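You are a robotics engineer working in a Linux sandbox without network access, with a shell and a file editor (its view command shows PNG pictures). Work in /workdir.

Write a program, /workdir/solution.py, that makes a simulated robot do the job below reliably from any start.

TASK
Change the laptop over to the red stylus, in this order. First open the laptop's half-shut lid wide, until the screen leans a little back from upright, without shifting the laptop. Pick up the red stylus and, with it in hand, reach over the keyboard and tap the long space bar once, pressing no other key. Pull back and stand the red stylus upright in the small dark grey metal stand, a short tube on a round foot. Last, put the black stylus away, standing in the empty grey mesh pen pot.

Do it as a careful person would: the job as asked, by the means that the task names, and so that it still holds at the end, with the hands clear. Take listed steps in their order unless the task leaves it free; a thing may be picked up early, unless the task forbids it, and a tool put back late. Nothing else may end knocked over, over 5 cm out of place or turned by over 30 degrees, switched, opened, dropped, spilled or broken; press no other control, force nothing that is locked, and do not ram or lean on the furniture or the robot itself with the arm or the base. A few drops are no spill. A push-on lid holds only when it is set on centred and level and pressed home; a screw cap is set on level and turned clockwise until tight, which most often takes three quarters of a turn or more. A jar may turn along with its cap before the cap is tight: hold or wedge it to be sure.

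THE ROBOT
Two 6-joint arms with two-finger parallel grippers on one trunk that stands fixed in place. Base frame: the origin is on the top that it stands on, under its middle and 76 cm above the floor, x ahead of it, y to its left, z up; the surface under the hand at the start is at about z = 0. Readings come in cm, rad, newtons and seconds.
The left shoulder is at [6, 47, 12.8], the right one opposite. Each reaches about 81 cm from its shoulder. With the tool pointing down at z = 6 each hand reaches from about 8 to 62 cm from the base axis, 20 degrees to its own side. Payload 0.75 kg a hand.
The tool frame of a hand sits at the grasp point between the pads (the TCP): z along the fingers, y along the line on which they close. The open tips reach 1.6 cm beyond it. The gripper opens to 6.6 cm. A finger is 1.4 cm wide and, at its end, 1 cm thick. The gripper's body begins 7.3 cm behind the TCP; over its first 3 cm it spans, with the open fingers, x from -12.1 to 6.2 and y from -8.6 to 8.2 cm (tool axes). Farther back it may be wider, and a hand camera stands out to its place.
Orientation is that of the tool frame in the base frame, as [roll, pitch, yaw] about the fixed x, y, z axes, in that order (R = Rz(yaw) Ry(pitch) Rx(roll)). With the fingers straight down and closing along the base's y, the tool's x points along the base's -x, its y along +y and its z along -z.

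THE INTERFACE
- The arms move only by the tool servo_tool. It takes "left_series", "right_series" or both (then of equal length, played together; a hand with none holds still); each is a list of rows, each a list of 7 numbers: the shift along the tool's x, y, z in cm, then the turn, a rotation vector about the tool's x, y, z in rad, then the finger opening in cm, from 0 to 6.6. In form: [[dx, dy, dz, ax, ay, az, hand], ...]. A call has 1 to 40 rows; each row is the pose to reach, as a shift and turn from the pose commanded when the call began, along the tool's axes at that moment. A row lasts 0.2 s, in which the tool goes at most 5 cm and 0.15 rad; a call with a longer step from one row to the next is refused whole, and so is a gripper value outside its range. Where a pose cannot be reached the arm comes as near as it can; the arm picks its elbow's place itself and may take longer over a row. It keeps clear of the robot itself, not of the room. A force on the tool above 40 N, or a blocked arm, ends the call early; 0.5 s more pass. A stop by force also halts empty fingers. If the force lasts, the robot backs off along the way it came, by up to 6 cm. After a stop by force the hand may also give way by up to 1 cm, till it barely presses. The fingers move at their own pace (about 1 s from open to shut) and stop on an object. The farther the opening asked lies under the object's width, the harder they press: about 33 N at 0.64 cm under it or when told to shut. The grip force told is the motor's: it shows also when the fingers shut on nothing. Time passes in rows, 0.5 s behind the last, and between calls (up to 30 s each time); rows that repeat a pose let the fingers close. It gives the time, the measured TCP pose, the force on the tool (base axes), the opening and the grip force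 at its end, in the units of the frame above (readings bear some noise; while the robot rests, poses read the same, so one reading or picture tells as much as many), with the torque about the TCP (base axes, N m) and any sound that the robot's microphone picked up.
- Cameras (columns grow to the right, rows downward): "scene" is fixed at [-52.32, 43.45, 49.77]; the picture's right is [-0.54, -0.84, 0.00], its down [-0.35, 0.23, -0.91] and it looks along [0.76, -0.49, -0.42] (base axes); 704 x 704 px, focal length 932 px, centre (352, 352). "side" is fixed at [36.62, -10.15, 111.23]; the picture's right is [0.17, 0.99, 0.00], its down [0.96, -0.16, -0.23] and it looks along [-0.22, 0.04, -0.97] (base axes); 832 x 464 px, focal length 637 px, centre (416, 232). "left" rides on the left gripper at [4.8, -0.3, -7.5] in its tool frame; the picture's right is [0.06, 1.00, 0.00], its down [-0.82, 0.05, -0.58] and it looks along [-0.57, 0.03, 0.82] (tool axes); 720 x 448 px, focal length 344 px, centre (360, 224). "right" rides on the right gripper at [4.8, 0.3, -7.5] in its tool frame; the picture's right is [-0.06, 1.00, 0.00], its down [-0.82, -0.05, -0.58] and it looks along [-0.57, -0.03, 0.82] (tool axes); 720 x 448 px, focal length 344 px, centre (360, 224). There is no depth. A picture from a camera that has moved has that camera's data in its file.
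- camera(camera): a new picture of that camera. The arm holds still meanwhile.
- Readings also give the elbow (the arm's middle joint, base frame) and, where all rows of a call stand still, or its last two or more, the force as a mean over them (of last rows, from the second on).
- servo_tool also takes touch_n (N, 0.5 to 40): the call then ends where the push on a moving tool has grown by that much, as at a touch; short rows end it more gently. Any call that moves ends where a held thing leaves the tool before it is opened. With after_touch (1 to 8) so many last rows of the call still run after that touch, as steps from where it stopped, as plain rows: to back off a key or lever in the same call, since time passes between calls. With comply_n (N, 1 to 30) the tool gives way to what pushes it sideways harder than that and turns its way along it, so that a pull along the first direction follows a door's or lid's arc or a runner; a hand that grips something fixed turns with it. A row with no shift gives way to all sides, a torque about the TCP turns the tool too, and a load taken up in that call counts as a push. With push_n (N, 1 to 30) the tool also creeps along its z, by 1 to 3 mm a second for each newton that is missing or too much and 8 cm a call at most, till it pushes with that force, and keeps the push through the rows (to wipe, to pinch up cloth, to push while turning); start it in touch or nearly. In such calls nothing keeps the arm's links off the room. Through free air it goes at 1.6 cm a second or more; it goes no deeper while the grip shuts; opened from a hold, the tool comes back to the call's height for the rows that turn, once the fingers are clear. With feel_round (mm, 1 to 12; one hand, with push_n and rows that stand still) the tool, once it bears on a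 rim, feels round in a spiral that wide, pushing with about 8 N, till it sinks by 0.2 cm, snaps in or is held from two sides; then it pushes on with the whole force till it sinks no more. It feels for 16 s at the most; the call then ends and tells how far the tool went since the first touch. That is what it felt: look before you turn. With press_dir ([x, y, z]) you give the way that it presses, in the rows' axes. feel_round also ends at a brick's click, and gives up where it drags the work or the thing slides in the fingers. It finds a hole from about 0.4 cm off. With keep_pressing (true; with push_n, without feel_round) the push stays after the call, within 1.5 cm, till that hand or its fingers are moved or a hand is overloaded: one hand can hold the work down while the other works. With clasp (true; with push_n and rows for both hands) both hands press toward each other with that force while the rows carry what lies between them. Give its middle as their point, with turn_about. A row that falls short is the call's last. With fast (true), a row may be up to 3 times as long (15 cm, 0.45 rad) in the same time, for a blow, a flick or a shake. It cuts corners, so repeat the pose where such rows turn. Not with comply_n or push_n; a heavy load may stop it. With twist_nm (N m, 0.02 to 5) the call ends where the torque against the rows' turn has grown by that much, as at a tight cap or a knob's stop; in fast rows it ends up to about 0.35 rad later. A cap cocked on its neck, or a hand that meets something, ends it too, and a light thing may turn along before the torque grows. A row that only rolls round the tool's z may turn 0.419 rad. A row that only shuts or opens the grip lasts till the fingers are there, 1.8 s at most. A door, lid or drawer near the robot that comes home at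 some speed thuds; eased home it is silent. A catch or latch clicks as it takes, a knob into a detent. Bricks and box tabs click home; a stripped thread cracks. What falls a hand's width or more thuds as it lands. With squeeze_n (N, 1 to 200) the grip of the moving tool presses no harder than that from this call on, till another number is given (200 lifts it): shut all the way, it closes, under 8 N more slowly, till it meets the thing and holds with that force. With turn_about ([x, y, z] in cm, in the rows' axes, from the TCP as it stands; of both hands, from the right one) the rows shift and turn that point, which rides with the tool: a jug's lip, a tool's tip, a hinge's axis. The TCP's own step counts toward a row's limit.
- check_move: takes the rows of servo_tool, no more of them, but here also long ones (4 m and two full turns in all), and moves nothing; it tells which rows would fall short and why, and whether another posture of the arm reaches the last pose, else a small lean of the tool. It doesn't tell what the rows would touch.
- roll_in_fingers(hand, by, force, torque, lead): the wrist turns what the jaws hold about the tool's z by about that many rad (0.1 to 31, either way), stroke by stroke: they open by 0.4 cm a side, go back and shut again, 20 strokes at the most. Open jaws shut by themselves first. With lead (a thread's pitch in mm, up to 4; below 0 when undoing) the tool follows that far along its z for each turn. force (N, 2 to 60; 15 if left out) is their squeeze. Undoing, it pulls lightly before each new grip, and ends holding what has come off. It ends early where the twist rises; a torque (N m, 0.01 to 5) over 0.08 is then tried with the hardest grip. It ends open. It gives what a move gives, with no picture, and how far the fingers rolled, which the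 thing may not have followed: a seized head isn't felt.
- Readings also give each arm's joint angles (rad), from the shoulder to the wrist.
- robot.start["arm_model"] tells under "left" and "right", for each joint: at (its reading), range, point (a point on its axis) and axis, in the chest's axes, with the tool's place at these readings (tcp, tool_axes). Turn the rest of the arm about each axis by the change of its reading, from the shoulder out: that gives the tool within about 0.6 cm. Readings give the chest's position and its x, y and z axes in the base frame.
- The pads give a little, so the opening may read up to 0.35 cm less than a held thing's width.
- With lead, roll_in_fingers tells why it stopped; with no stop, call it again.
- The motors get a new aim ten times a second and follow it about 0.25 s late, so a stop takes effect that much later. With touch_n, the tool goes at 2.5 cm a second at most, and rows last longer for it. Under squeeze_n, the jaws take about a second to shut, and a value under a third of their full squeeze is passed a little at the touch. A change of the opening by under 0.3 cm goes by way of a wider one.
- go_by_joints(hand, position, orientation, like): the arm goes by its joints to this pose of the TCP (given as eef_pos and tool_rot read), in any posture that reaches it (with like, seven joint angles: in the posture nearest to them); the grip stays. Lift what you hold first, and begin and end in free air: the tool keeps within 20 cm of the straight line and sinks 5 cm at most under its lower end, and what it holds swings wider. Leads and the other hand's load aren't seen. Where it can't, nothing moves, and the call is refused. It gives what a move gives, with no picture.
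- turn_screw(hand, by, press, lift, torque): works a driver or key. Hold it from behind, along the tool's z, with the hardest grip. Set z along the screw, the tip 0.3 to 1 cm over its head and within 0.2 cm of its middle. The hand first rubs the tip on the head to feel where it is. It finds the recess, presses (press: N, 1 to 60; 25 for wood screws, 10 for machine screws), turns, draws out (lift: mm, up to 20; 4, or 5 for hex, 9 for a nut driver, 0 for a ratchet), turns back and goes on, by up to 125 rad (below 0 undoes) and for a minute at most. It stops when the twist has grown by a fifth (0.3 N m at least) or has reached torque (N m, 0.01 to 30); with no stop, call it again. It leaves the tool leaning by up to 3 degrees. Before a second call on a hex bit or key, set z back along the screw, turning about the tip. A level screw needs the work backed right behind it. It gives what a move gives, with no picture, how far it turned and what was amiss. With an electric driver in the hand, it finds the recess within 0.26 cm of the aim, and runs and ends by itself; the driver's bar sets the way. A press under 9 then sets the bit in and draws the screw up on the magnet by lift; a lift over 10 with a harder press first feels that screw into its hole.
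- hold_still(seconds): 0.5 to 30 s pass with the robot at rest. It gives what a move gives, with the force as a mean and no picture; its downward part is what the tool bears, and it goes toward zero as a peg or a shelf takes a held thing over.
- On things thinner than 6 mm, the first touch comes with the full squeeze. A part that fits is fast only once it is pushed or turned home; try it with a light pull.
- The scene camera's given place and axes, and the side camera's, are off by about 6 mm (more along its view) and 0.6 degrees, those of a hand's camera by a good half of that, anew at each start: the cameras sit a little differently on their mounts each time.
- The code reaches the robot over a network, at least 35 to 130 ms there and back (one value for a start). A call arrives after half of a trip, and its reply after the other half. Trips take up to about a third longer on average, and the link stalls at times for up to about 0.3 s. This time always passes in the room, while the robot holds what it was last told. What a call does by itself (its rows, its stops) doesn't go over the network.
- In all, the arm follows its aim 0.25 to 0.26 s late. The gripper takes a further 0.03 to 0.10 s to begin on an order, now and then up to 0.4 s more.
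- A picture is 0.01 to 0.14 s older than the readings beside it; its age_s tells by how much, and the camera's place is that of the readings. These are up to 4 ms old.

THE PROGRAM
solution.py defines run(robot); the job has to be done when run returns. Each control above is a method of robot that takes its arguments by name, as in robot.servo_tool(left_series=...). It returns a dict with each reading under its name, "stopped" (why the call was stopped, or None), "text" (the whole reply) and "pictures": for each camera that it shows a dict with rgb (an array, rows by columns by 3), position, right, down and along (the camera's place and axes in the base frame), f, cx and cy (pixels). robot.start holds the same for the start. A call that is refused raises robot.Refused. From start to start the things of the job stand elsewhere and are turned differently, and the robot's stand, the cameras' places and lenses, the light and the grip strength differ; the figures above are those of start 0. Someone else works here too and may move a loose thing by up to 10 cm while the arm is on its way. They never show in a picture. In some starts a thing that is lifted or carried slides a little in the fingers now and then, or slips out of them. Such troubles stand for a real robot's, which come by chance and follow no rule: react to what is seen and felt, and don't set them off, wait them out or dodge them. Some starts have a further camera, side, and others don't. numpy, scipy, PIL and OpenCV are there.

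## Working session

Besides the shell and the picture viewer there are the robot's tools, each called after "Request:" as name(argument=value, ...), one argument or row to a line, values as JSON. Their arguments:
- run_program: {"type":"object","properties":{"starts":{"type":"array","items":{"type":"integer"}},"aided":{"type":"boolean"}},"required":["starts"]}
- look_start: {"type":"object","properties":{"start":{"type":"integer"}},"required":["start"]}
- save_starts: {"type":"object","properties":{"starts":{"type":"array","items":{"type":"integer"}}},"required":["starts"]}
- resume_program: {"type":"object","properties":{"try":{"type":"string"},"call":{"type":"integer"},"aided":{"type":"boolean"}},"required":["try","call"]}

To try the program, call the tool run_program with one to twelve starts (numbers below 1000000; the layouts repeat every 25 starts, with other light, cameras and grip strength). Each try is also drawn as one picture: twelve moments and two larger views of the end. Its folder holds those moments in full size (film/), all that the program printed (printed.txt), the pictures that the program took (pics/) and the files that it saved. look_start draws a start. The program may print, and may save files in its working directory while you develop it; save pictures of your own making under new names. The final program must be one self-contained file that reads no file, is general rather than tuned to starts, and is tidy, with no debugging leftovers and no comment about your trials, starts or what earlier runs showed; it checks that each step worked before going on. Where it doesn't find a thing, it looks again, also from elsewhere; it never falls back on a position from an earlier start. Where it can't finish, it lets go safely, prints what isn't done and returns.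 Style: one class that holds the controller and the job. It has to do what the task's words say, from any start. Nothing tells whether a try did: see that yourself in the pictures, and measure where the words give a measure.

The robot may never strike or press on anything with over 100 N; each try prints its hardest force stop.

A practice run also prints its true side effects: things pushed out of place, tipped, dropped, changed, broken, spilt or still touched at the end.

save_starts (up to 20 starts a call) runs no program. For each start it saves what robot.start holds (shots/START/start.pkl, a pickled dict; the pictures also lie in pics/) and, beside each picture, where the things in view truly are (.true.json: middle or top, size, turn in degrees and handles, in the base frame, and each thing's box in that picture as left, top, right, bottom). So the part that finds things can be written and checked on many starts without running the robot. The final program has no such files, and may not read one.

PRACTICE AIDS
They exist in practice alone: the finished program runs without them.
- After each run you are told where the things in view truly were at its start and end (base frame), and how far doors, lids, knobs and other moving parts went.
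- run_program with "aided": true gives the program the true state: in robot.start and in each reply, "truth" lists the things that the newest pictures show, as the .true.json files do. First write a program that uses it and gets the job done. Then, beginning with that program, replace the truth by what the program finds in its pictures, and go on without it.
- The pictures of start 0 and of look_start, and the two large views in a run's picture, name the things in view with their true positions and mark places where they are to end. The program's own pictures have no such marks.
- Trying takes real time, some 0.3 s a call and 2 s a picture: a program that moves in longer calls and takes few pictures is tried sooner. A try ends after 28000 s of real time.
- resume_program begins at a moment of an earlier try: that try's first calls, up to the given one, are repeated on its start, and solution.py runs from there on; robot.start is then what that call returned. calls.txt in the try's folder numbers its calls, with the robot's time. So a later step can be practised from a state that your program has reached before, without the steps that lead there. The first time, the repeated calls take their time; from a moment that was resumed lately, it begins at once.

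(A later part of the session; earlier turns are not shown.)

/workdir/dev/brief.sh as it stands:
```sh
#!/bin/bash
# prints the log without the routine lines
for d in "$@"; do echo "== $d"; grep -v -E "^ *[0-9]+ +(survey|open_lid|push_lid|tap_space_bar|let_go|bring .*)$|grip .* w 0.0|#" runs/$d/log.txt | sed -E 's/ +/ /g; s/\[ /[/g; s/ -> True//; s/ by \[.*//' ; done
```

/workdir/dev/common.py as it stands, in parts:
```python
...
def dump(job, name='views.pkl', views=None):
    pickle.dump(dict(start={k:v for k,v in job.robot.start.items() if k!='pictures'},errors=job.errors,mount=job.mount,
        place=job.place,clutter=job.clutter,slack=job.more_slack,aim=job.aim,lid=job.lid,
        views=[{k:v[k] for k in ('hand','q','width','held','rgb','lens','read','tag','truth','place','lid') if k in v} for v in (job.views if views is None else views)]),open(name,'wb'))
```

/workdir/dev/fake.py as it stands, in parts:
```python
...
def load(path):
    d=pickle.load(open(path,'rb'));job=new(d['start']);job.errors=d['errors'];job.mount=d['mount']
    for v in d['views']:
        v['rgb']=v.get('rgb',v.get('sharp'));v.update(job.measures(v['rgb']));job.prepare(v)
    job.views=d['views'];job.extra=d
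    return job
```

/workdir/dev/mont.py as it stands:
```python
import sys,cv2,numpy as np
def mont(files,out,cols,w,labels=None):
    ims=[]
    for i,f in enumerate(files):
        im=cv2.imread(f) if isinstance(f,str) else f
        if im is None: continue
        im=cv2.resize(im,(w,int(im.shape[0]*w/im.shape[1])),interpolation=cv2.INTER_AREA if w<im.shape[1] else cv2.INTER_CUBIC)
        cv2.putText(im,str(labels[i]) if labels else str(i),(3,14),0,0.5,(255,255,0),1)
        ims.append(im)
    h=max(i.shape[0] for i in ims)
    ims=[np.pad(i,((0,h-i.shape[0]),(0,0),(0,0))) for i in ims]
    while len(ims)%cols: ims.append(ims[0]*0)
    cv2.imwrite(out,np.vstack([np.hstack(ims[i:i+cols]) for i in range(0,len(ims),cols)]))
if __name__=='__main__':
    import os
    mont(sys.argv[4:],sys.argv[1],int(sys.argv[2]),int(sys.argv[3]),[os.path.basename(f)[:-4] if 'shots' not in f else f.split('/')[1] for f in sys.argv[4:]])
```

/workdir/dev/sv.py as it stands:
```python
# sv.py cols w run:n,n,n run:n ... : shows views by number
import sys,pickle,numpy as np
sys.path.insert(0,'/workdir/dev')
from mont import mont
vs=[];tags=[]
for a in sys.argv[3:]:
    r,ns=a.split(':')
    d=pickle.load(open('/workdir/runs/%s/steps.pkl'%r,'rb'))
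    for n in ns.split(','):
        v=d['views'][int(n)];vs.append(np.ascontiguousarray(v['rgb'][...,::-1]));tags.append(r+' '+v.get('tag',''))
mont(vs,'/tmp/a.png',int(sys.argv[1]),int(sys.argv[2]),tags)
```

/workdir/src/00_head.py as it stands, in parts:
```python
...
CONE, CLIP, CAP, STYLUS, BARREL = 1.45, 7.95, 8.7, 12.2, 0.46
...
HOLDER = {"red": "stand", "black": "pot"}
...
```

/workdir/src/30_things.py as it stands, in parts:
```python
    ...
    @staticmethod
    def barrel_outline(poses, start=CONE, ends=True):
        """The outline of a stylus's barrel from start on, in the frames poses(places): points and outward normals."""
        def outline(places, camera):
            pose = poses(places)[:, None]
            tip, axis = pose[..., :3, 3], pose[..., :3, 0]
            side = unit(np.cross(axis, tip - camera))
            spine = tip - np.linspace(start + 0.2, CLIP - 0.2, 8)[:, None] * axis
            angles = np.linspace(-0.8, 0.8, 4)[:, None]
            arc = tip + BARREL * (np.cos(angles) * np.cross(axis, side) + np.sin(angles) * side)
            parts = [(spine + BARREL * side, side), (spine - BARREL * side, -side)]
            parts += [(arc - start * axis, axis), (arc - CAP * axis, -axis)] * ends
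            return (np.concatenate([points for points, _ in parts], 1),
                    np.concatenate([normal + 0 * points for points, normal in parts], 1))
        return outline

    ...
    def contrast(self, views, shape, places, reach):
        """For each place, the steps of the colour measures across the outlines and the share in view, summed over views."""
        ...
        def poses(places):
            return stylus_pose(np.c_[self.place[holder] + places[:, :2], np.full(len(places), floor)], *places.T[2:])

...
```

Request:
run_program(
  starts=[116,118,119,121,123,140],
)

```text
start 116: the program ran to its end; ended at 433 s after 397 calls; force stops 0; side effects: none; picture: runs/025_start116/film.png
truly, at the start (base frame, cm): laptop lid middle [42.2, 15.2, 7.8], turned to 35.0 degrees (shut 0.0, open 105.0); stylus middle [19.0, 10.6, 0.5], turned -159.0 degrees; space bar middle [39.5, 17.3, 1.1], slid to -0.0 (shut 0.0, open 0.1); stylus stand top [22.7, -13.2, 0.8], turned -153.0 degrees; stylus middle [14.6, 26.1, 0.5], turned -171.0 degrees; pens top [37.8, -18.4, 0.4], turned -44.0 degrees; mug middle [33.0, -41.0, 5.3], turned 115.0 degrees; coaster middle [33.8, -42.6, 0.3], turned -90.0 degrees; teaspoon middle [35.0, -50.5, 0.7], turned -6.0 degrees; trackpad middle [33.5, 14.4, 0.8], slid to -0.0 (shut 0.0, open 0.1); fn key middle [38.8, 24.9, 1.1], slid to -0.0 (shut 0.0, open 0.1); left alt key middle [39.0, 23.0, 1.1], slid to -0.0 (shut 0.0, open 0.1); left ctrl key middle [38.6, 27.3, 1.1], slid to -0.0 (shut 0.0, open 0.1); letter z key middle [40.9, 23.7, 1.1], slid to -0.0 (shut 0.0, open 0.1); letter x key middle [41.0, 21.8, 1.1], slid to -0.0 (shut 0.0, open 0.1); left shift key middle [40.6, 26.8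, 1.1], slid to -0.0 (shut 0.0, open 0.1)
truly, at the end (base frame, cm): laptop lid middle [54.4, 16.3, 11.6], turned to 105.2 degrees (shut 0.0, open 105.0); stylus middle [22.5, -13.0, 6.9], turned 150.0 degrees; space bar middle [39.5, 17.3, 1.1], slid to -0.0 (shut 0.0, open 0.1); stylus stand top [22.7, -13.1, 0.8], turned -153.0 degrees; stylus middle [39.4, -17.4, 6.2], turned 39.0 degrees; pens top [37.8, -18.4, 0.4], turned -44.0 degrees; mug middle [33.0, -41.0, 5.3], turned 115.0 degrees; coaster middle [33.8, -42.6, 0.3], turned -90.0 degrees; teaspoon middle [35.0, -50.5, 0.7], turned -6.0 degrees; charging plug middle [30.0, 57.6, 0.4], turned -180.0 degrees; lid middle [53.0, -71.0, 21.0], turned -90.0 degrees; sticky notes middle [46.0, -47.0, 0.5], turned -76.0 degrees; kitchen timer dial middle [38.0, -68.0, 4.8], turned to 0.0 degrees (shut 0.0, open 355.0); charging cord middle [22.3, 63.4, 0.2]; memory card middle [19.2, -31.5, 0.1], turned -20.0 degrees; left ctrl key middle [38.6, 27.3, 1.1], slid to -0.0 (shut 0.0, open 0.1)
truly, parts that move: laptop lid turns from 0 (shut) to 105 (open) degrees: 35 at the start, 35 to 105.2 on the way, 105.2 at the end; space bar slides from 0 (shut) to 1 (open) mm: -0 at the start, -0 to -0 on the way, -0 at the end; trackpad slides from 0 (shut) to 1 (open) mm: -0 at the start, -0 to -0 on the way, -0 at the end; fn key slides from 0 (shut) to 1 (open) mm: -0 at the start, -0 to -0 on the way, -0 at the end; left alt key slides from 0 (shut) to 1 (open) mm: -0 at the start, -0 to -0 on the way, -0 at the end; left ctrl key slides from 0 (shut) to 1 (open) mm: -0 at the start, -0 to -0 on the way, -0 at the end; letter z key slides from 0 (shut) to 1 (open) mm: -0 at the start, -0 to -0 on the way, -0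 at the end; letter x key slides from 0 (shut) to 1 (open) mm: -0 at the start, -0 to -0 on the way, -0 at the end
Trying to open the lid: the lid isn't where it was.
Trying to open the lid: the lid isn't where it was.
All steps are done.

start 118: the program ran to its end; ended at 343 s after 305 calls; force stops 0; side effects: none; picture: runs/025_start118/film.png
truly, at the start (base frame, cm): laptop lid middle [47.2, 10.2, 7.8], turned to 35.0 degrees (shut 0.0, open 105.0); stylus middle [14.1, 3.9, 0.5], turned -145.0 degrees; space bar middle [44.5, 12.3, 1.1], slid to -0.0 (shut 0.0, open 0.1); stylus stand top [30.8, -11.1, 0.8], turned -92.0 degrees; stylus middle [25.4, 12.8, 0.5], turned -115.0 degrees; pens top [50.8, -16.1, 0.4], turned 179.0 degrees; stylus stand middle [30.8, -11.1, 2.5], turned -92.0 degrees; trackpad middle [38.5, 9.4, 0.8], slid to -0.0 (shut 0.0, open 0.1); fn key middle [43.8, 19.9, 1.1], slid to -0.0 (shut 0.0, open 0.1); left alt key middle [44.0, 18.0, 1.1], slid to -0.0 (shut 0.0, open 0.1); left ctrl key middle [43.6, 22.3, 1.1], slid to -0.0 (shut 0.0, open 0.1); letter x key middle [46.0, 16.8, 1.1], slid to -0.0 (shut 0.0, open 0.1); letter c key middle [46.2, 14.9, 1.1], slid to -0.0 (shut 0.0, open 0.1); letter v key middle [46.4, 13.0, 1.1], slid to -0.0 (shut 0.0, open 0.1); letter b key middle [46.5, 11.1, 1.1], slid to -0.0 (shut 0.0, open 0.1); letter f key middle [48.2, 14.1, 1.2], slid to -0.0 (shut 0.0, open 0.1)
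truly, at the end (base frame, cm): laptop lid middle [59.1, 11.2, 11.7], turned to 103.3 degrees (shut 0.0, open 105.0); stylus middle [30.9, -10.9, 6.9], turned 21.0 degrees; space bar middle [44.5, 12.3, 1.1], slid to -0.0 (shut 0.0, open 0.1); stylus stand top [30.8, -11.1, 0.8], turned -92.0 degrees; stylus middle [50.7, -14.1, 6.3], turned 110.0 degrees; pens top [50.8, -16.0, 0.4], turned 179.0 degrees; mug middle [38.0, -46.0, 5.3], turned 115.0 degrees; coaster middle [38.8, -47.6, 0.3], turned -90.0 degrees; memory card middle [24.2, -36.5, 0.1], turned -20.0 degrees; teaspoon middle [40.0, -55.5, 0.7], turned -6.0 degrees; sticky notes middle [51.0, -52.0, 0.5], turned -76.0 degrees; computer mouse middle [17.5, -26.0, 1.9], turned 6.0 degrees; notebook middle [23.0, -70.0, 0.7], turned -98.0 degrees; kitchen timer dial middle [43.0, -73.0, 4.8], turned to 0.0 degrees (shut 0.0, open 355.0); lid middle [58.0, -76.0, 21.0], turned -90.0 degrees; kitchen timer middle [43.0, -73.0, 1.7], turned -100.0 degrees
truly, parts that move: laptop lid turns from 0 (shut) to 105 (open) degrees: 35 at the start, 35 to 103.3 on the way, 103.3 at the end; space bar slides from 0 (shut) to 1 (open) mm: -0 at the start, -0 to -0 on the way, -0 at the end; trackpad slides from 0 (shut) to 1 (open) mm: -0 at the start, -0 to -0 on the way, -0 at the end; fn key slides from 0 (shut) to 1 (open) mm: -0 at the start, -0 to -0 on the way, -0 at the end; left alt key slides from 0 (shut) to 1 (open) mm: -0 at the start, -0 to -0 on the way, -0 at the end; left ctrl key slides from 0 (shut) to 1 (open) mm: -0 at the start, -0 to -0 on the way, -0 at the end; letter x key slides from 0 (shut) to 1 (open) mm: -0 at the start, -0 to -0 on the way, -0 at the end; letter c key slides from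 0 (shut) to 1 (open) mm: -0 at the start, -0 to -0 on the way, -0 at the end
All steps are done.

start 119: the program ran to its end; ended at 578 s after 536 calls; force stops 0; side effects: none; picture: runs/025_start119/film.png
truly, at the start (base frame, cm): laptop lid middle [47.2, 5.2, 7.8], turned to 35.0 degrees (shut 0.0, open 105.0); stylus middle [28.2, 0.2, 0.5], turned 98.0 degrees; space bar middle [44.5, 7.3, 1.1], slid to -0.0 (shut 0.0, open 0.1); stylus stand top [15.8, -4.5, 0.8], turned -52.0 degrees; stylus middle [24.0, 19.3, 0.5], turned 68.0 degrees; pens top [32.1, -23.7, 0.4], turned -6.0 degrees; pen pot middle [32.1, -23.7, 4.9], turned -6.0 degrees; stylus stand middle [15.8, -4.5, 2.5], turned -52.0 degrees; trackpad middle [38.5, 4.4, 0.8], slid to -0.0 (shut 0.0, open 0.1); right arrow key middle [45.3, -7.9, 1.1], slid to -0.0 (shut 0.0, open 0.1); down arrow key middle [45.2, -6.0, 1.1], slid to -0.0 (shut 0.0, open 0.1); fn key middle [43.8, 14.9, 1.1], slid to -0.0 (shut 0.0, open 0.1); left alt key middle [44.0, 13.0, 1.1], slid to -0.0 (shut 0.0, open 0.1); left arrow key middle [45.0, -4.1, 1.1], slid to -0.0 (shut 0.0, open 0.1); left ctrl key middle [43.6, 17.3, 1.1], slid to -0.0 (shut 0.0, open 0.1); up arrow key middle [46.1, -5.9, 1.1], slid to -0.0 (shut 0.0, open 0.1)
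truly, at the end (base frame, cm): laptop lid middle [59.3, 6.2, 11.6], turned to 104.3 degrees (shut 0.0, open 105.0); stylus middle [16.3, -4.4, 6.9], turned 24.0 degrees; space bar middle [44.5, 7.3, 1.1], slid to -0.0 (shut 0.0, open 0.1); stylus stand top [15.9, -4.4, 0.8], turned -52.0 degrees; stylus middle [33.9, -24.5, 6.3], turned -16.0 degrees; pens top [32.1, -23.7, 0.4], turned -6.0 degrees; mug middle [38.0, -51.0, 5.3], turned 115.0 degrees; charging plug middle [35.0, 47.6, 0.4], turned 180.0 degrees; memory card middle [24.2, -41.5, 0.1], turned -20.0 degrees; coaster middle [38.7, -52.6, 0.3], turned -90.0 degrees; computer mouse middle [17.5, -31.0, 1.9], turned 6.0 degrees; teaspoon middle [40.0, -60.5, 0.7], turned -6.0 degrees; pen pot middle [32.1, -23.7, 4.9], turned -6.0 degrees; sticky notes middle [51.0, -57.0, 0.5], turned -76.0 degrees; notebook middle [23.0, -75.0, 0.7], turned -98.0 degrees; kitchen timer dial middle [43.0, -78.0, 4.8], turned to 0.0 degrees (shut 0.0, open 355.0)
truly, parts that move: laptop lid turns from 0 (shut) to 105 (open) degrees: 35 at the start, 35 to 104.3 on the way, 104.3 at the end; space bar slides from 0 (shut) to 1 (open) mm: -0 at the start, -0 to -0 on the way, -0 at the end; trackpad slides from 0 (shut) to 1 (open) mm: -0 at the start, -0 to -0 on the way, -0 at the end; right arrow key slides from 0 (shut) to 1 (open) mm: -0 at the start, -0 to -0 on the way, -0 at the end; down arrow key slides from 0 (shut) to 1 (open) mm: -0 at the start, -0 to -0 on the way, -0 at the end; fn key slides from 0 (shut) to 1 (open) mm: -0 at the start, -0 to -0 on the way, -0 at the end; left alt key slides from 0 (shut) to 1 (open) mm: -0 at the start, -0 to -0 on the way, -0 at the end; left arrow key slides from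 0 (shut) to 1 (open) mm: -0 at the start, -0 to -0 on the way, -0 at the end
Trying to open the lid: the lid isn't where it was.
Trying to open the lid: the lid isn't where it was.
All steps are done.

start 121: the program ran to its end; ended at 343 s after 311 calls; force stops 0; side effects: none; picture: runs/025_start121/film.png
truly, at the start (base frame, cm): laptop lid middle [47.2, 5.2, 7.8], turned to 35.0 degrees (shut 0.0, open 105.0); stylus middle [15.3, 0.1, 0.5], turned -7.0 degrees; space bar middle [44.5, 7.3, 1.1], slid to -0.0 (shut 0.0, open 0.1); stylus stand top [26.8, -16.0, 0.8], turned 6.0 degrees; stylus middle [16.5, 26.3, 0.5], turned 83.0 degrees; pens top [49.6, -33.1, 0.4], turned -110.0 degrees; stylus stand middle [26.8, -16.0, 2.5], turned 6.0 degrees; trackpad middle [38.5, 4.4, 0.8], slid to -0.0 (shut 0.0, open 0.1); left alt key middle [44.0, 13.0, 1.1], slid to -0.0 (shut 0.0, open 0.1); fn key middle [43.8, 14.9, 1.1], slid to -0.0 (shut 0.0, open 0.1); left ctrl key middle [43.6, 17.3, 1.1], slid to -0.0 (shut 0.0, open 0.1); letter c key middle [46.2, 9.9, 1.1], slid to -0.0 (shut 0.0, open 0.1); letter x key middle [46.0, 11.8, 1.1], slid to -0.0 (shut 0.0, open 0.1); letter v key middle [46.4, 8.0, 1.1], slid to -0.0 (shut 0.0, open 0.1); right alt key middle [45.0, 1.6, 1.1], slid to -0.0 (shut 0.0, open 0.1); letter z key middle [45.9, 13.7, 1.1], slid to -0.0 (shut 0.0, open 0.1)
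truly, at the end (base frame, cm): laptop lid middle [59.2, 6.2, 11.7], turned to 103.8 degrees (shut 0.0, open 105.0); stylus middle [27.1, -15.8, 6.9], turned -14.0 degrees; space bar middle [44.5, 7.3, 1.1], slid to -0.0 (shut 0.0, open 0.1); stylus stand top [26.8, -16.0, 0.8], turned 6.0 degrees; stylus middle [50.3, -32.4, 6.0], turned -121.0 degrees; pens top [49.6, -33.1, 0.4], turned -110.0 degrees; mug middle [38.0, -51.0, 5.3], turned 115.0 degrees; charging plug middle [35.0, 47.6, 0.4], turned 180.0 degrees; charging cord middle [27.3, 53.4, 0.2]; memory card middle [24.2, -41.5, 0.1], turned -20.0 degrees; coaster middle [38.7, -52.6, 0.3], turned -90.0 degrees; computer mouse middle [17.5, -31.0, 1.9], turned 6.0 degrees; teaspoon middle [40.0, -60.5, 0.7], turned -6.0 degrees; pen pot middle [49.6, -33.1, 4.9], turned -110.0 degrees; sticky notes middle [51.0, -57.0, 0.5], turned -76.0 degrees; notebook middle [23.0, -75.0, 0.7], turned -98.0 degrees
truly, parts that move: laptop lid turns from 0 (shut) to 105 (open) degrees: 35 at the start, 35 to 103.8 on the way, 103.8 at the end; space bar slides from 0 (shut) to 1 (open) mm: -0 at the start, -0 to -0 on the way, -0 at the end; trackpad slides from 0 (shut) to 1 (open) mm: -0 at the start, -0 to -0 on the way, -0 at the end; left alt key slides from 0 (shut) to 1 (open) mm: -0 at the start, -0 to -0 on the way, -0 at the end; fn key slides from 0 (shut) to 1 (open) mm: -0 at the start, -0 to -0 on the way, -0 at the end; left ctrl key slides from 0 (shut) to 1 (open) mm: -0 at the start, -0 to -0 on the way, -0 at the end; letter c key slides from 0 (shut) to 1 (open) mm: -0 at the start, -0 to -0 on the way, -0 at the end; letter x key slides from 0 (shut) to 1 (open) mm: -0 at the start, -0 to -0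 on the way, -0 at the end
All steps are done.

start 123: the program ran to its end; ended at 155 s after 102 calls; force stops 0; side effects: none; picture: runs/025_start123/film.png
truly, at the start (base frame, cm): laptop lid middle [42.2, 15.2, 7.8], turned to 35.0 degrees (shut 0.0, open 105.0); stylus middle [9.5, 12.4, 0.5], turned 178.0 degrees; space bar middle [39.5, 17.3, 1.1], slid to -0.0 (shut 0.0, open 0.1); stylus stand top [30.5, -8.8, 0.8], turned -92.0 degrees; stylus middle [5.4, 23.0, 0.5], turned -14.0 degrees; pens top [29.6, -26.9, 0.4], turned -147.0 degrees; mug middle [33.0, -41.0, 5.3], turned 115.0 degrees; trackpad middle [33.5, 14.4, 0.8], slid to -0.0 (shut 0.0, open 0.1); coaster middle [33.8, -42.6, 0.3], turned -90.0 degrees; teaspoon middle [35.0, -50.5, 0.7], turned -6.0 degrees; left alt key middle [39.0, 23.0, 1.1], slid to -0.0 (shut 0.0, open 0.1); fn key middle [38.8, 24.9, 1.1], slid to -0.0 (shut 0.0, open 0.1); letter c key middle [41.2, 19.9, 1.1], slid to -0.0 (shut 0.0, open 0.1); letter x key middle [41.0, 21.8, 1.1], slid to -0.0 (shut 0.0, open 0.1); letter v key middle [41.4, 18.0, 1.1], slid to -0.0 (shut 0.0, open 0.1); letter z key middle [40.9, 23.7, 1.1], slid to -0.0 (shut 0.0, open 0.1)
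truly, at the end (base frame, cm): laptop lid middle [54.2, 16.2, 11.7], turned to 104.0 degrees (shut 0.0, open 105.0); stylus middle [9.5, 12.4, 0.5], turned 178.0 degrees; space bar middle [39.5, 17.3, 1.1], slid to -0.0 (shut 0.0, open 0.1); stylus stand top [30.5, -8.8, 0.8], turned -92.0 degrees; stylus middle [5.4, 23.0, 0.5], turned -14.0 degrees; pens top [29.6, -26.9, 0.4], turned -147.0 degrees; mug middle [33.0, -41.0, 5.3], turned 115.0 degrees; coaster middle [33.8, -42.6, 0.3], turned -90.0 degrees; teaspoon middle [35.0, -50.5, 0.7], turned -6.0 degrees; charging plug middle [30.0, 57.6, 0.4], turned -180.0 degrees; lid middle [53.0, -71.0, 21.0], turned -90.0 degrees; pen pot middle [29.6, -26.9, 4.9], turned -147.0 degrees; kitchen timer dial middle [38.0, -68.0, 4.8], turned to 0.0 degrees (shut 0.0, open 355.0); sticky notes middle [46.0, -47.0, 0.5], turned -76.0 degrees; charging cord middle [22.3, 63.4, 0.2]; memory card middle [19.2, -31.5, 0.1], turned -20.0 degrees
truly, parts that move: laptop lid turns from 0 (shut) to 105 (open) degrees: 35 at the start, 35 to 104 on the way, 104 at the end; space bar slides from 0 (shut) to 1 (open) mm: -0 at the start, -0 to -0 on the way, -0 at the end; trackpad slides from 0 (shut) to 1 (open) mm: -0 at the start, -0 to -0 on the way, -0 at the end; left alt key slides from 0 (shut) to 1 (open) mm: -0 at the start, -0 to -0 on the way, -0 at the end; fn key slides from 0 (shut) to 1 (open) mm: -0 at the start, -0 to -0 on the way, -0 at the end; letter c key slides from 0 (shut) to 1 (open) mm: -0 at the start, -0 to -0 on the way, -0 at the end; letter x key slides from 0 (shut) to 1 (open) mm: -0 at the start, -0 to -0 on the way, -0 at the end; letter v key slides from 0 (shut) to 1 (open) mm: -0 at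 the start, -0 to -0 on the way, -0 at the end
Trying to tap the space bar: no hand can take the red stylus.
Trying to tap the space bar: no hand can take the red stylus.
Trying to tap the space bar: no hand can take the red stylus.
Trying to tap the space bar: no hand can take the red stylus.
Trying to tap the space bar: no hand can take the red stylus.
Trying to tap the space bar: no hand can take the red stylus.
Trying to tap the space bar: no hand can take the red stylus.
Not done: tap the space bar; stand the red stylus in the stand; put the black stylus in the pen pot.

start 140: the program ran to its end; ended at 353 s after 305 calls; force stops 0; side effects: none; picture: runs/025_start140/film.png
truly, at the start (base frame, cm): laptop lid middle [42.2, 10.2, 7.8], turned to 35.0 degrees (shut 0.0, open 105.0); stylus middle [8.6, 6.5, 0.5], turned 72.0 degrees; space bar middle [39.5, 12.3, 1.1], slid to -0.0 (shut 0.0, open 0.1); stylus stand top [19.7, -8.1, 0.8], turned 145.0 degrees; stylus middle [8.9, 19.9, 0.5], turned -115.0 degrees; pens top [44.8, -18.9, 0.4], turned -140.0 degrees; mug middle [33.0, -46.0, 5.3], turned 115.0 degrees; coaster middle [33.8, -47.6, 0.3], turned -90.0 degrees; trackpad middle [33.5, 9.4, 0.8], slid to -0.0 (shut 0.0, open 0.1); teaspoon middle [35.0, -55.5, 0.7], turned -6.0 degrees; left alt key middle [39.0, 18.0, 1.1], slid to -0.0 (shut 0.0, open 0.1); fn key middle [38.8, 19.9, 1.1], slid to -0.0 (shut 0.0, open 0.1); letter c key middle [41.2, 14.9, 1.1], slid to -0.0 (shut 0.0, open 0.1); letter v key middle [41.4, 13.0, 1.1], slid to -0.0 (shut 0.0, open 0.1); right alt key middle [40.0, 6.6, 1.1], slid to -0.0 (shut 0.0, open 0.1); letter x key middle [41.0, 16.8, 1.1], slid to -0.0 (shut 0.0, open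 0.1)
truly, at the end (base frame, cm): laptop lid middle [54.2, 11.2, 11.7], turned to 104.1 degrees (shut 0.0, open 105.0); stylus middle [20.1, -7.9, 6.9], turned 32.0 degrees; space bar middle [39.5, 12.3, 1.1], slid to -0.0 (shut 0.0, open 0.1); stylus stand top [19.7, -8.1, 0.8], turned 144.0 degrees; stylus middle [46.3, -20.3, 6.3], turned -71.0 degrees; pens top [44.8, -18.9, 0.4], turned -140.0 degrees; mug middle [33.0, -46.0, 5.3], turned 115.0 degrees; coaster middle [33.8, -47.6, 0.3], turned -90.0 degrees; teaspoon middle [35.0, -55.5, 0.7], turned -6.0 degrees; memory card middle [19.2, -36.5, 0.1], turned -20.0 degrees; sticky notes middle [46.0, -52.0, 0.5], turned -76.0 degrees; lid middle [53.0, -76.0, 21.0], turned -90.0 degrees; kitchen timer dial middle [38.0, -73.0, 4.8], turned to 0.0 degrees (shut 0.0, open 355.0); tumbler middle [52.0, -64.0, 4.6], turned -90.0 degrees; computer mouse middle [12.5, -26.0, 1.9], turned 6.0 degrees; left ctrl key middle [38.6, 22.3, 1.1], slid to -0.0 (shut 0.0, open 0.1)
truly, parts that move: laptop lid turns from 0 (shut) to 105 (open) degrees: 35 at the start, 35 to 104.1 on the way, 104.1 at the end; space bar slides from 0 (shut) to 1 (open) mm: -0 at the start, -0 to -0 on the way, -0 at the end; trackpad slides from 0 (shut) to 1 (open) mm: -0 at the start, -0 to -0 on the way, -0 at the end; left alt key slides from 0 (shut) to 1 (open) mm: -0 at the start, -0 to -0 on the way, -0 at the end; fn key slides from 0 (shut) to 1 (open) mm: -0 at the start, -0 to -0 on the way, -0 at the end; letter c key slides from 0 (shut) to 1 (open) mm: -0 at the start, -0 to -0 on the way, -0 at the end; letter v key slides from 0 (shut) to 1 (open) mm: -0 at the start, -0 to -0 on the way, -0 at the end; right alt key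 slides from 0 (shut) to 1 (open) mm: -0 at the start, -0 to -0 on the way, -0 at the end
All steps are done.
```

```bash
cd /workdir; dev/brief.sh 025_start119 | cut -c1-150 | sed -n 7,110p; grep FAULT runs/025_start123/log.txt
```

```text
 86 find pot v0,1,2,3 [32.63 -23.87] [0.54, 0.1]
 86 measure_lid v0,1,2,3 |shade| 34.8 [0.2]
 86 FAULT moved laptop [45.66 4.73 0.08] believed [43.22 1.56 0.08]
 86 FAULT moved red [29.07 0.28 4.85] believed [27.14 9.05 5.05]
 86 FAULT moved black [25.08 19.29 4.32] believed [30.26 27.38 4.38]
 86 FAULT moved stand [16.39 -4.4 ] believed [19.96 -1.55]
 86 FAULT moved pot [32.63 -23.87] believed [27.97 -15.45]
 124 approach . -> push_lid 0.98/0.98 left
 127 measure_lid v18 shade 31.3 [0.31]
 127 !! push_lid RuntimeError("the lid isn't where it was")
 127 search laptop
 141 find laptop v19,20 [43.22 1.56 0.08] -> False [43.22 1.56 4.68] [0.15, 0.02]
 145 find laptop v19,20,21 [43.22 1.56 0.08] -> False [43.22 1.56 4.68] [0.14, 0.02]
 212 find laptop v19,20,21,22 [45.67 4.76 4.68] [0.26]
 216 travel left [1.33 0.43 2.06 -2.03 1.11 2.61] -> NO WAY
 231 approach . -> push_lid 0.95/1.00 left
 234 measure_lid v40 shade 35.7 [0.5]
 234 !! push_lid RuntimeError("the lid isn't where it was")
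 234 search laptop
 252 find laptop v41,42 [45.67 4.76 0.08] -> False [45.67 4.76 4.68] [0.12, 0.09]
 256 find laptop v41,42,43 [45.67 4.76 0.08] -> False [45.67 4.76 4.68] [0.14, 0.14]
 317 find laptop v41,42,43,44 [45.68 4.74 4.56] [0.3]
 327 approach . -> push_lid 0.98/1.00 left
 331 measure_lid v62 shade 34.8 [0.64]
 355 measure_lid v63,64 shade 104.1 [0.42]
 355 pick red .
 360 approach . -> pick 8.62/8.62 left tip [-5.54 0. 4.06] dir [-0.91 0. 0.42]
 361 find red v65 [27.14 9.05 5.05] [29.13 0.27 278. ] [0.77, 0.1]
 361 search red
 371 stands_in red v66,67 -> False 0.09
 371 find red v66,67 [29.13 0.27 4.85] [29.05 0.3 277.87] [0.63, 0.63]
 371 pick red .
 375 approach . -> pick 8.82/8.82 left tip [-5.3 0. 4.6] dir [-0.87 0. 0.5 ]
 376 find red v68 [29.05 0.3 4.85] [29.1 0.25 277.86] [0.79, 0.79]
 380 find red v69 [29.1 0.25 4.85] [29.09 0.21 277.69] [0.75, 0.75]
 384 grip left . -> w 0.83
 386 measure_held v70 [0.19 0.02 -0. -0.24 0.02] q0.51
 391 approach . -> line_up 1.00/1.00 left 31
 392 measure_held v71 [0.08 0.02 -0.07 -0.45 -0.4 ] q0.44
 392 find laptop v71 [45.68 4.74 0.08] [45.58 4.87 4.13] [0.69]
 398 measure_held v72 [0.05 -0. -0.04 -0.08 0.06] q0.35
 398 find laptop v72 [45.58 4.87 0.07] [45.58 4.84 3.98] [0.84]
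 402 note v -> stopped None heard click
 403 stow red stand_ways
 405 approach . -> line_up 0.82/0.82 left 30
 407 measure_held v73 [0.08 -0.02 -0.04 -1.41 0.14] q0.53
 407 find stand v73 [19.96 -1.55] [16.35 -4.81] [0.66, 0.07]
 407 search stand
 417 find stand v74,75 [16.35 -4.81] [16.53 -4.36] [0.38, 0.38]
 425 approach . -> line_up 0.82/0.82 left 24
 426 measure_held v76 [0.03 -0. 0.02 -0.23 -0.11] q0.54
 426 find stand v76 [16.53 -4.36] [16.35 -4.75] [0.66, 0.66]
 433 measure_held v77 [0. -0. 0. 0.06 0.03] q0.54
 433 find stand v77 [16.35 -4.75] [16.39 -4.47] [0.52, 0.48]
 446 stands_in red v78 0.65
 446 stow black pot_ways
 446 pick black .
 452 approach . -> pick 3.53/3.53 left tip [-4.68 0. 5.62] dir [-0.77 0. 0.64]
 453 find black v79 [30.26 27.38 4.38] [25.01 19.02 247.57] [0.7, 0.0]
 453 search black
 467 stands_in black v80,81 -> False 0.00
 467 find black v80,81 [25.01 19.02 4.32] [25.06 19.3 247.64] [0.51, 0.51]
 467 pick black .
 475 approach . -> pick 3.53/3.53 left tip [-4.68 0. 5.62] dir [-0.77 0. 0.64]
 476 find black v82 [25.06 19.3 4.32] [25.06 19.16 247.62] [0.73, 0.73]
 479 find black v83 [25.06 19.16 4.32] [25.05 19.12 247.68] [0.71, 0.71]
 483 grip left . -> w 0.84
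 486 measure_held v84 [0.02 0.01 0.02 -0.55 -0.04] q0.33
 493 approach . -> line_up -0.29/-0.29 left 181
 494 measure_held v85 [-0.1 -0. 0.05 0.09 0.19] q0.38
 494 find pot v85 [27.97 -15.45] [32.41 -23.8 ] [0.61, 0.28]
 494 search pot
 506 find pot v86,87 [32.41 -23.8 ] [32.56 -23.87] [0.53, 0.53]
 506 lay left .
 519 approach . -> lay 5.39/5.39 left [22. 20. 1.05]
 520 measure_held v88 [-0.05 -0. 0.07 0.45 -0.04] q0.44
 528 pick black .
 536 approach . -> pick 3.69/3.69 right tip [-4.68 0. 5.62] dir [-0.77 0. 0.64]
 537 find black v89 [21.99 20.06 1.05] [22.25 20.31 59.81] [0.75, 0.75]
 541 find black v90 [22.25 20.31 1.04] [22.23 20.34 59.93] [0.75, 0.7]
 544 grip right . -> w 0.85
 547 measure_held v91 [0.11 0. 0.04 -0.36 -0.28] q0.41
 553 approach . -> line_up -0.04/-0.04 right 346
 554 measure_held v92 [-0.02 0.01 -0.01 0.01 -0.17] q0.49
 554 find pot v92 [32.56 -23.87] [32.64 -23.89] [0.78, 0.78]
 560 measure_held v93 [0.14 0.01 -0.06 -0.3 -0.04] q0.41
 560 find pot v93 [32.64 -23.89] [32.47 -24.08] [0.89, 0.28]
 574 stands_in black v94 0.51
 578 real 772
  84  FAULT moved red [ 9.2  12.75  6.25] believed [6.23 3.86 6.23]
  84  FAULT moved black [ 5.3  22.89  2.89] believed [ 0.18 21.68  3.39]
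  84  FAULT moved stand [30.46 -8.59] believed [ 36.23 -13.82]
  84  FAULT moved pot [ 29.62 -26.8 ] believed [ 32.48 -29.71]
```

```bash
cd /workdir; for s in 116 118 121 140; do echo $s; grep -E "FAULT|search|find .*(False|v[0-9]+,)|!!|check|SHORT" runs/025_start$s/log.txt | sed -n 6,40p | sed -E 's/ +/ /g' | cut -c1-130; done
```

```text
116
 84 FAULT moved laptop [39.68 15.33 0.09] believed [37.24 12.16 0.09]
 84 FAULT moved red [18.51 11.1 0.38] believed [24.6 3.23 0.38]
 84 FAULT moved black [14.11 26.61 0.16] believed [12.88 18.94 0.49]
 84 FAULT moved stand [ 22.49 -12.87] believed [ 29.76 -19.24]
 84 FAULT moved pot [ 37.69 -17.99] believed [ 46.9 -15.63]
 125 !! push_lid RuntimeError("the lid isn't where it was")
 125 search laptop
 140 find laptop v19,20 [37.24 12.16 0.09] -> True [39.6 15.42 5.26] [0.26, 0.03]
 151 !! push_lid RuntimeError("the lid isn't where it was")
 151 search laptop
 166 find laptop v22,23 [39.6 15.42 0.09] -> True [39.56 15.41 5.09] [0.19, 0.18]
 212 search red
 219 find red v28,29 [18.49 11.14 0.37] -> True [18.49 11.09 21.58] [0.68, 0.68]
 259 find stand v35 [ 29.76 -19.24] -> False [ 29.76 -19.24] [0.15, 0.14]
 259 search stand
 271 find stand v36,37 [ 29.76 -19.24] -> True [ 22.57 -12.82] [0.42, 0.11]
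 308 search black
 320 find black v42,43 [14.09 26.57 0.16] -> True [14.08 26.62 9.3 ] [0.53, 0.53]
 385 find pot v51 [ 46.9 -15.63] -> False [ 46.9 -15.63] [0.0]
 385 search pot
 404 find pot v52,53 [ 46.9 -15.63] -> True [ 37.72 -18. ] [0.68, 0.06]
118
 87 FAULT moved red [13.59 4.08 0.63] believed [15.11 -2.26 0.69]
 87 FAULT moved black [24.78 12.95 1.13] believed [19.77 10.66 1.51]
 87 FAULT moved stand [ 30.68 -10.87] believed [28.59 -6.34]
 87 FAULT moved pot [ 50.7 -15.58] believed [ 55.73 -20.22]
 162 search red
 168 find red v22,23 [13.64 4.04 0.63] -> True [13.58 4.07 36.14] [0.58, 0.58]
 172 check 1 left hand would fall short: row 1 (row 1: the arm would meet the robot's body; short by 0.6 cm and 0.0 rad; no clear 
 215 find stand v29 [28.59 -6.34] -> False [28.59 -6.34] [0.11, 0.1]
 215 search stand
 229 find stand v30,31 [28.59 -6.34] -> True [ 30.6 -10.97] [0.49, 0.07]
 264 search black
 274 find black v36,37 [24.84 12.99 1.14] -> True [24.76 12.91 65.16] [0.54, 0.54]
 300 search pot
 314 find pot v42,43 [ 50.88 -15.74] -> True [ 50.65 -15.81] [0.58, 0.57]
121
 85 FAULT moved red [15.81 -0.01 3.04] believed [15.13 -7.11 3.41]
 85 FAULT moved black [16.82 26.53 4.6 ] believed [23.61 22.48 4.61]
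 85 FAULT moved stand [ 27.4 -15.71] believed [ 27.27 -19.96]
 85 FAULT moved pot [ 50.41 -32.42] believed [ 55.97 -27.29]
 159 search red
 170 find red v22,23 [15.74 0.02 3.04] -> True [ 15.85 -0. 174.04] [0.64, 0.64]
 212 search stand
 230 find stand v30,31 [ 27.54 -15.67] -> True [ 27.42 -15.7 ] [0.56, 0.56]
 265 search black
 276 find black v36,37 [16.58 24.55 1.46] -> True [16.59 24.53 83.76] [0.52, 0.51]
 299 find pot v41 [ 55.97 -27.29] -> False [ 55.97 -27.29] [0.2, 0.01]
 299 search pot
 313 find pot v42,43 [ 55.97 -27.29] -> True [ 50.41 -32.48] [0.84, 0.18]
140
 86 FAULT moved red [9.36 6.45 4.39] believed [10.37 1.61 4.49]
 86 FAULT moved black [ 9.33 19.84 1.13] believed [ 7.6 11.34 0.96]
 86 FAULT moved stand [20.02 -8.29] believed [26.93 -9.16]
 86 FAULT moved pot [ 45.06 -19.33] believed [ 45.69 -11.33]
 160 find red v21 [10.37 1.61 4.49] -> False [ 10.37 1.61 257.06] [0.01]
 160 search red
 172 find red v22,23 [10.37 1.61 4.49] -> True [ 9.36 6.47 251.45] [0.57, 0.01]
 217 search stand
 232 find stand v30,31 [32.84 -5.65] -> True [19.96 -8.21] [0.57, 0.09]
 270 search black
 277 find black v36,37 [ 9.37 19.83 1.13] -> True [ 9.37 19.78 64.83] [0.58, 0.58]
 288 check 4 right hand would fall short: row 2, 3, 4 (row 2: the arm would meet the robot's body; short by 5.2 cm and 0.0 rad; an
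 307 find pot v41 [ 45.69 -11.33] -> False [ 45.69 -11.33] [0.23, 0.08]
 307 search pot
 324 find pot v42,43 [ 45.69 -11.33] -> True [ 44.92 -19.35] [0.56, 0.11]
```

```bash
cd /workdir; dev/brief.sh 025_start121 | cut -c1-150 | sed -n '/stow black/,$p' | head -30; cd dev; python3 sv.py 3 430 025_start121:35,36,37,38,39,40
```

```text
 256 stow black pot_ways
 256 pick black .
 264 approach . -> pick 1.00/1.00 left tip [-5.3 0. 4.6] dir [-0.87 0. 0.5 ]
 265 find black v35 [23.61 22.48 4.61] [16.58 24.55 83.69] [0.67, 0.01]
 265 search black
 276 stands_in black v36,37 -> False 0.00
 276 find black v36,37 [16.58 24.55 1.46] [16.59 24.53 83.76] [0.52, 0.51]
 276 pick black .
 281 approach . -> pick 3.00/3.00 right tip [-4.68 0. 5.62] dir [-0.77 0. 0.64]
 282 find black v38 [16.59 24.53 1.46] [16.6 24.47 83.86] [0.68, 0.68]
 286 find black v39 [16.6 24.47 1.46] [16.59 24.51 83.72] [0.67, 0.66]
 290 grip right . -> w 0.79
 292 measure_held v40 [-0.12 0.01 0.16 -0.36 -0.34] q0.41
 298 approach . -> line_up -0.13/-0.13 right 526
 299 measure_held v41 [-0.19 0. 0.07 0.39 -0.2 ] q0.36
 299 find pot v41 [55.97 -27.29] -> False [55.97 -27.29] [0.2, 0.01]
 299 search pot
 313 find pot v42,43 [55.97 -27.29] [50.41 -32.48] [0.84, 0.18]
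 319 approach . -> line_up -0.21/-0.21 right 454
 320 measure_held v44 [-0.37 -0.01 -0. 7.01 -0.56] q0.30
 320 find pot v44 [50.41 -32.48] [50.36 -32.48] [0.94, 0.94]
 326 measure_held v45 [0.24 -0. -0.03 -0.14 0.08] q0.25
 326 find pot v45 [50.36 -32.48] [50.43 -32.5 ] [0.78, 0.38]
 340 stands_in black v46 0.57
 343 real 541
```

View /tmp/a.png

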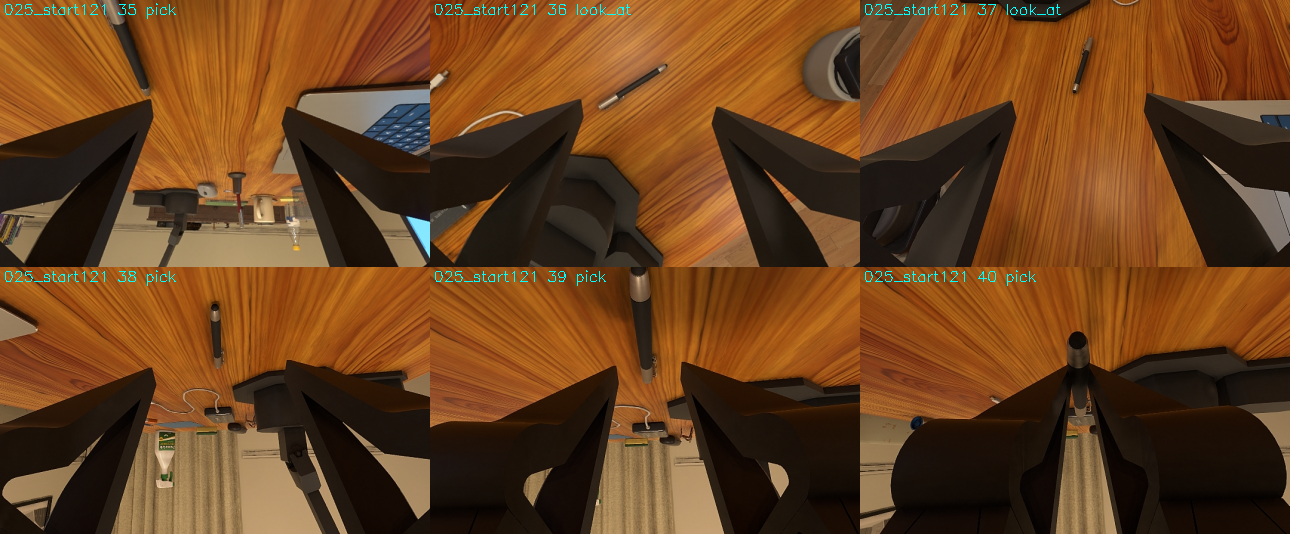

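```bash
cd /workdir; python3 - <<'E'
def sub(f,a,b):
    s=open(f).read();assert s.count(a)==1,(f,a,s.count(a));open(f,'w').write(s.replace(a,b))
H,K,C,T,J=['src/'+n for n in('00_head.py','10_kin.py','20_cal.py','30_things.py','40_job.py')]
sub(T,'''    def barrel_outline(poses, start=CONE, ends=True):
        """The outline of a stylus's barrel from start on, in the frames poses(places): points and outward normals."""''',
'''    def barrel_outline(poses, start=CONE, stop=CLIP, ends=True):
        """The outline of a stretch of a stylus in the frames poses(places): points and outward normals."""''')
sub(T,'np.linspace(start + 0.2, CLIP - 0.2, 8)','np.linspace(start + 0.2, stop - 0.2, 8)')
E
./build.sh; cd dev; cat > g3.py <<'E'
from fake import *
import glob
res=[]
for f in sorted(glob.glob('/workdir/runs/01[456]*/steps.pkl')+glob.glob('/workdir/runs/02[25]*/steps.pkl')):
    if '025_start121' in f: continue
    job=load(f);V=job.views
    shape=[(job.barrel_outline(lying_stylus,STYLUS-1.7,STYLUS,False),'grey')]
    def sc(views,p):
        fl=p+np.r_[(STYLUS-CONE-CAP)*np.cos(p[2]),(STYLUS-CONE-CAP)*np.sin(p[2]),np.pi]
        t,c=job.contrast(views,shape,np.array([p,fl]),0.3);return np.r_[t/np.maximum(c,1e-6),c]
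    if '025' not in f:
        pl=[v for v in V if 'push_lid' in v['tag']][0]['place']
        for n in HOLDER: res.append(('survey',f[14:26],n,sc(V[:18],pl[n])))
    for i,v in enumerate(V[:-1]):
        if 'pick' in v['tag'] and v['held'] is None and 'pick' in V[i+1]['tag'] and V[i+1]['held'] is None:
            n=min(HOLDER,key=lambda n:np.linalg.norm(V[i+1]['place'].get(n,np.full(3,99))[:2]-V[i+1]['tool'][:2,3]))
            p=V[i+1]['place'][n]
            res.append(('eye',f[14:26],n+str(i),sc([v],p)));res.append(('above',f[14:26],n+str(i+1),sc([V[i+1]],p)))
pickle.dump(res,open('/tmp/res.pkl','wb'))
for k in('survey','eye','above'):
    A=np.array([r[3] for r in res if r[0]==k]);print(k,len(A));print(np.percentile(A,[0,5,25,50,75,95,100],axis=0).T)
    for r in sorted([r for r in res if r[0]==k],key=lambda r:r[3][0]-r[3][1])[:4]: print('  ',r)
E
python3 g3.py
```

```text
survey 46
[[ 0.34  0.39  0.51  0.59  0.62  0.71  0.75]
 [-0.06 -0.02 -0.    0.    0.    0.01  0.01]
 [ 0.77  0.83  1.34  2.31  3.34  5.15  5.59]
 [ 0.75  0.93  1.56  2.44  3.62  5.49  5.67]]
   ('survey', '016_start47/', 'black', array([ 0.35, -0.  ,  0.77,  2.5 ]))
   ('survey', '022_start106', 'red', array([ 0.34, -0.01,  5.  ,  5.67]))
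   ('survey', '015_start47/', 'black', array([0.39, 0.  , 0.77, 2.5 ]))
   ('survey', '022_start105', 'black', array([0.39, 0.  , 3.12, 2.18]))
eye 135
[[-0.02  0.    0.2   0.41  0.5   0.64  0.79]
 [-0.04  0.    0.    0.02  0.03  0.07  0.12]
 [ 0.    0.04  1.    1.    1.    1.    1.  ]
 [ 0.    0.64  0.8   0.85  0.91  1.    1.  ]]
   ('eye', '022_start115', 'black30', array([0.  , 0.03, 0.  , 1.  ]))
   ('eye', '025_start118', 'red24', array([-0.02,  0.01,  1.  ,  0.91]))
   ('eye', '015_start37/', 'black31', array([0., 0., 0., 1.]))
   ('eye', '015_start47/', 'black29', array([0., 0., 0., 1.]))
above 135
[[ 0.    0.    0.    0.    0.    0.51  0.76]
 [-0.04 -0.    0.    0.01  0.03  0.08  0.19]
 [ 0.    0.    0.    0.    0.    1.    1.  ]
 [ 0.    0.96  1.    1.    1.    1.    1.  ]]
   ('above', '014_start2/s', 'black38', array([0.  , 0.19, 0.  , 1.  ]))
   ('above', '016_start37/', 'black36', array([0.  , 0.16, 0.  , 1.  ]))
   ('above', '022_start107', 'black34', array([0.  , 0.11, 0.  , 1.  ]))
   ('above', '015_start49/', 'black34', array([0.  , 0.11, 0.  , 1.  ]))
```

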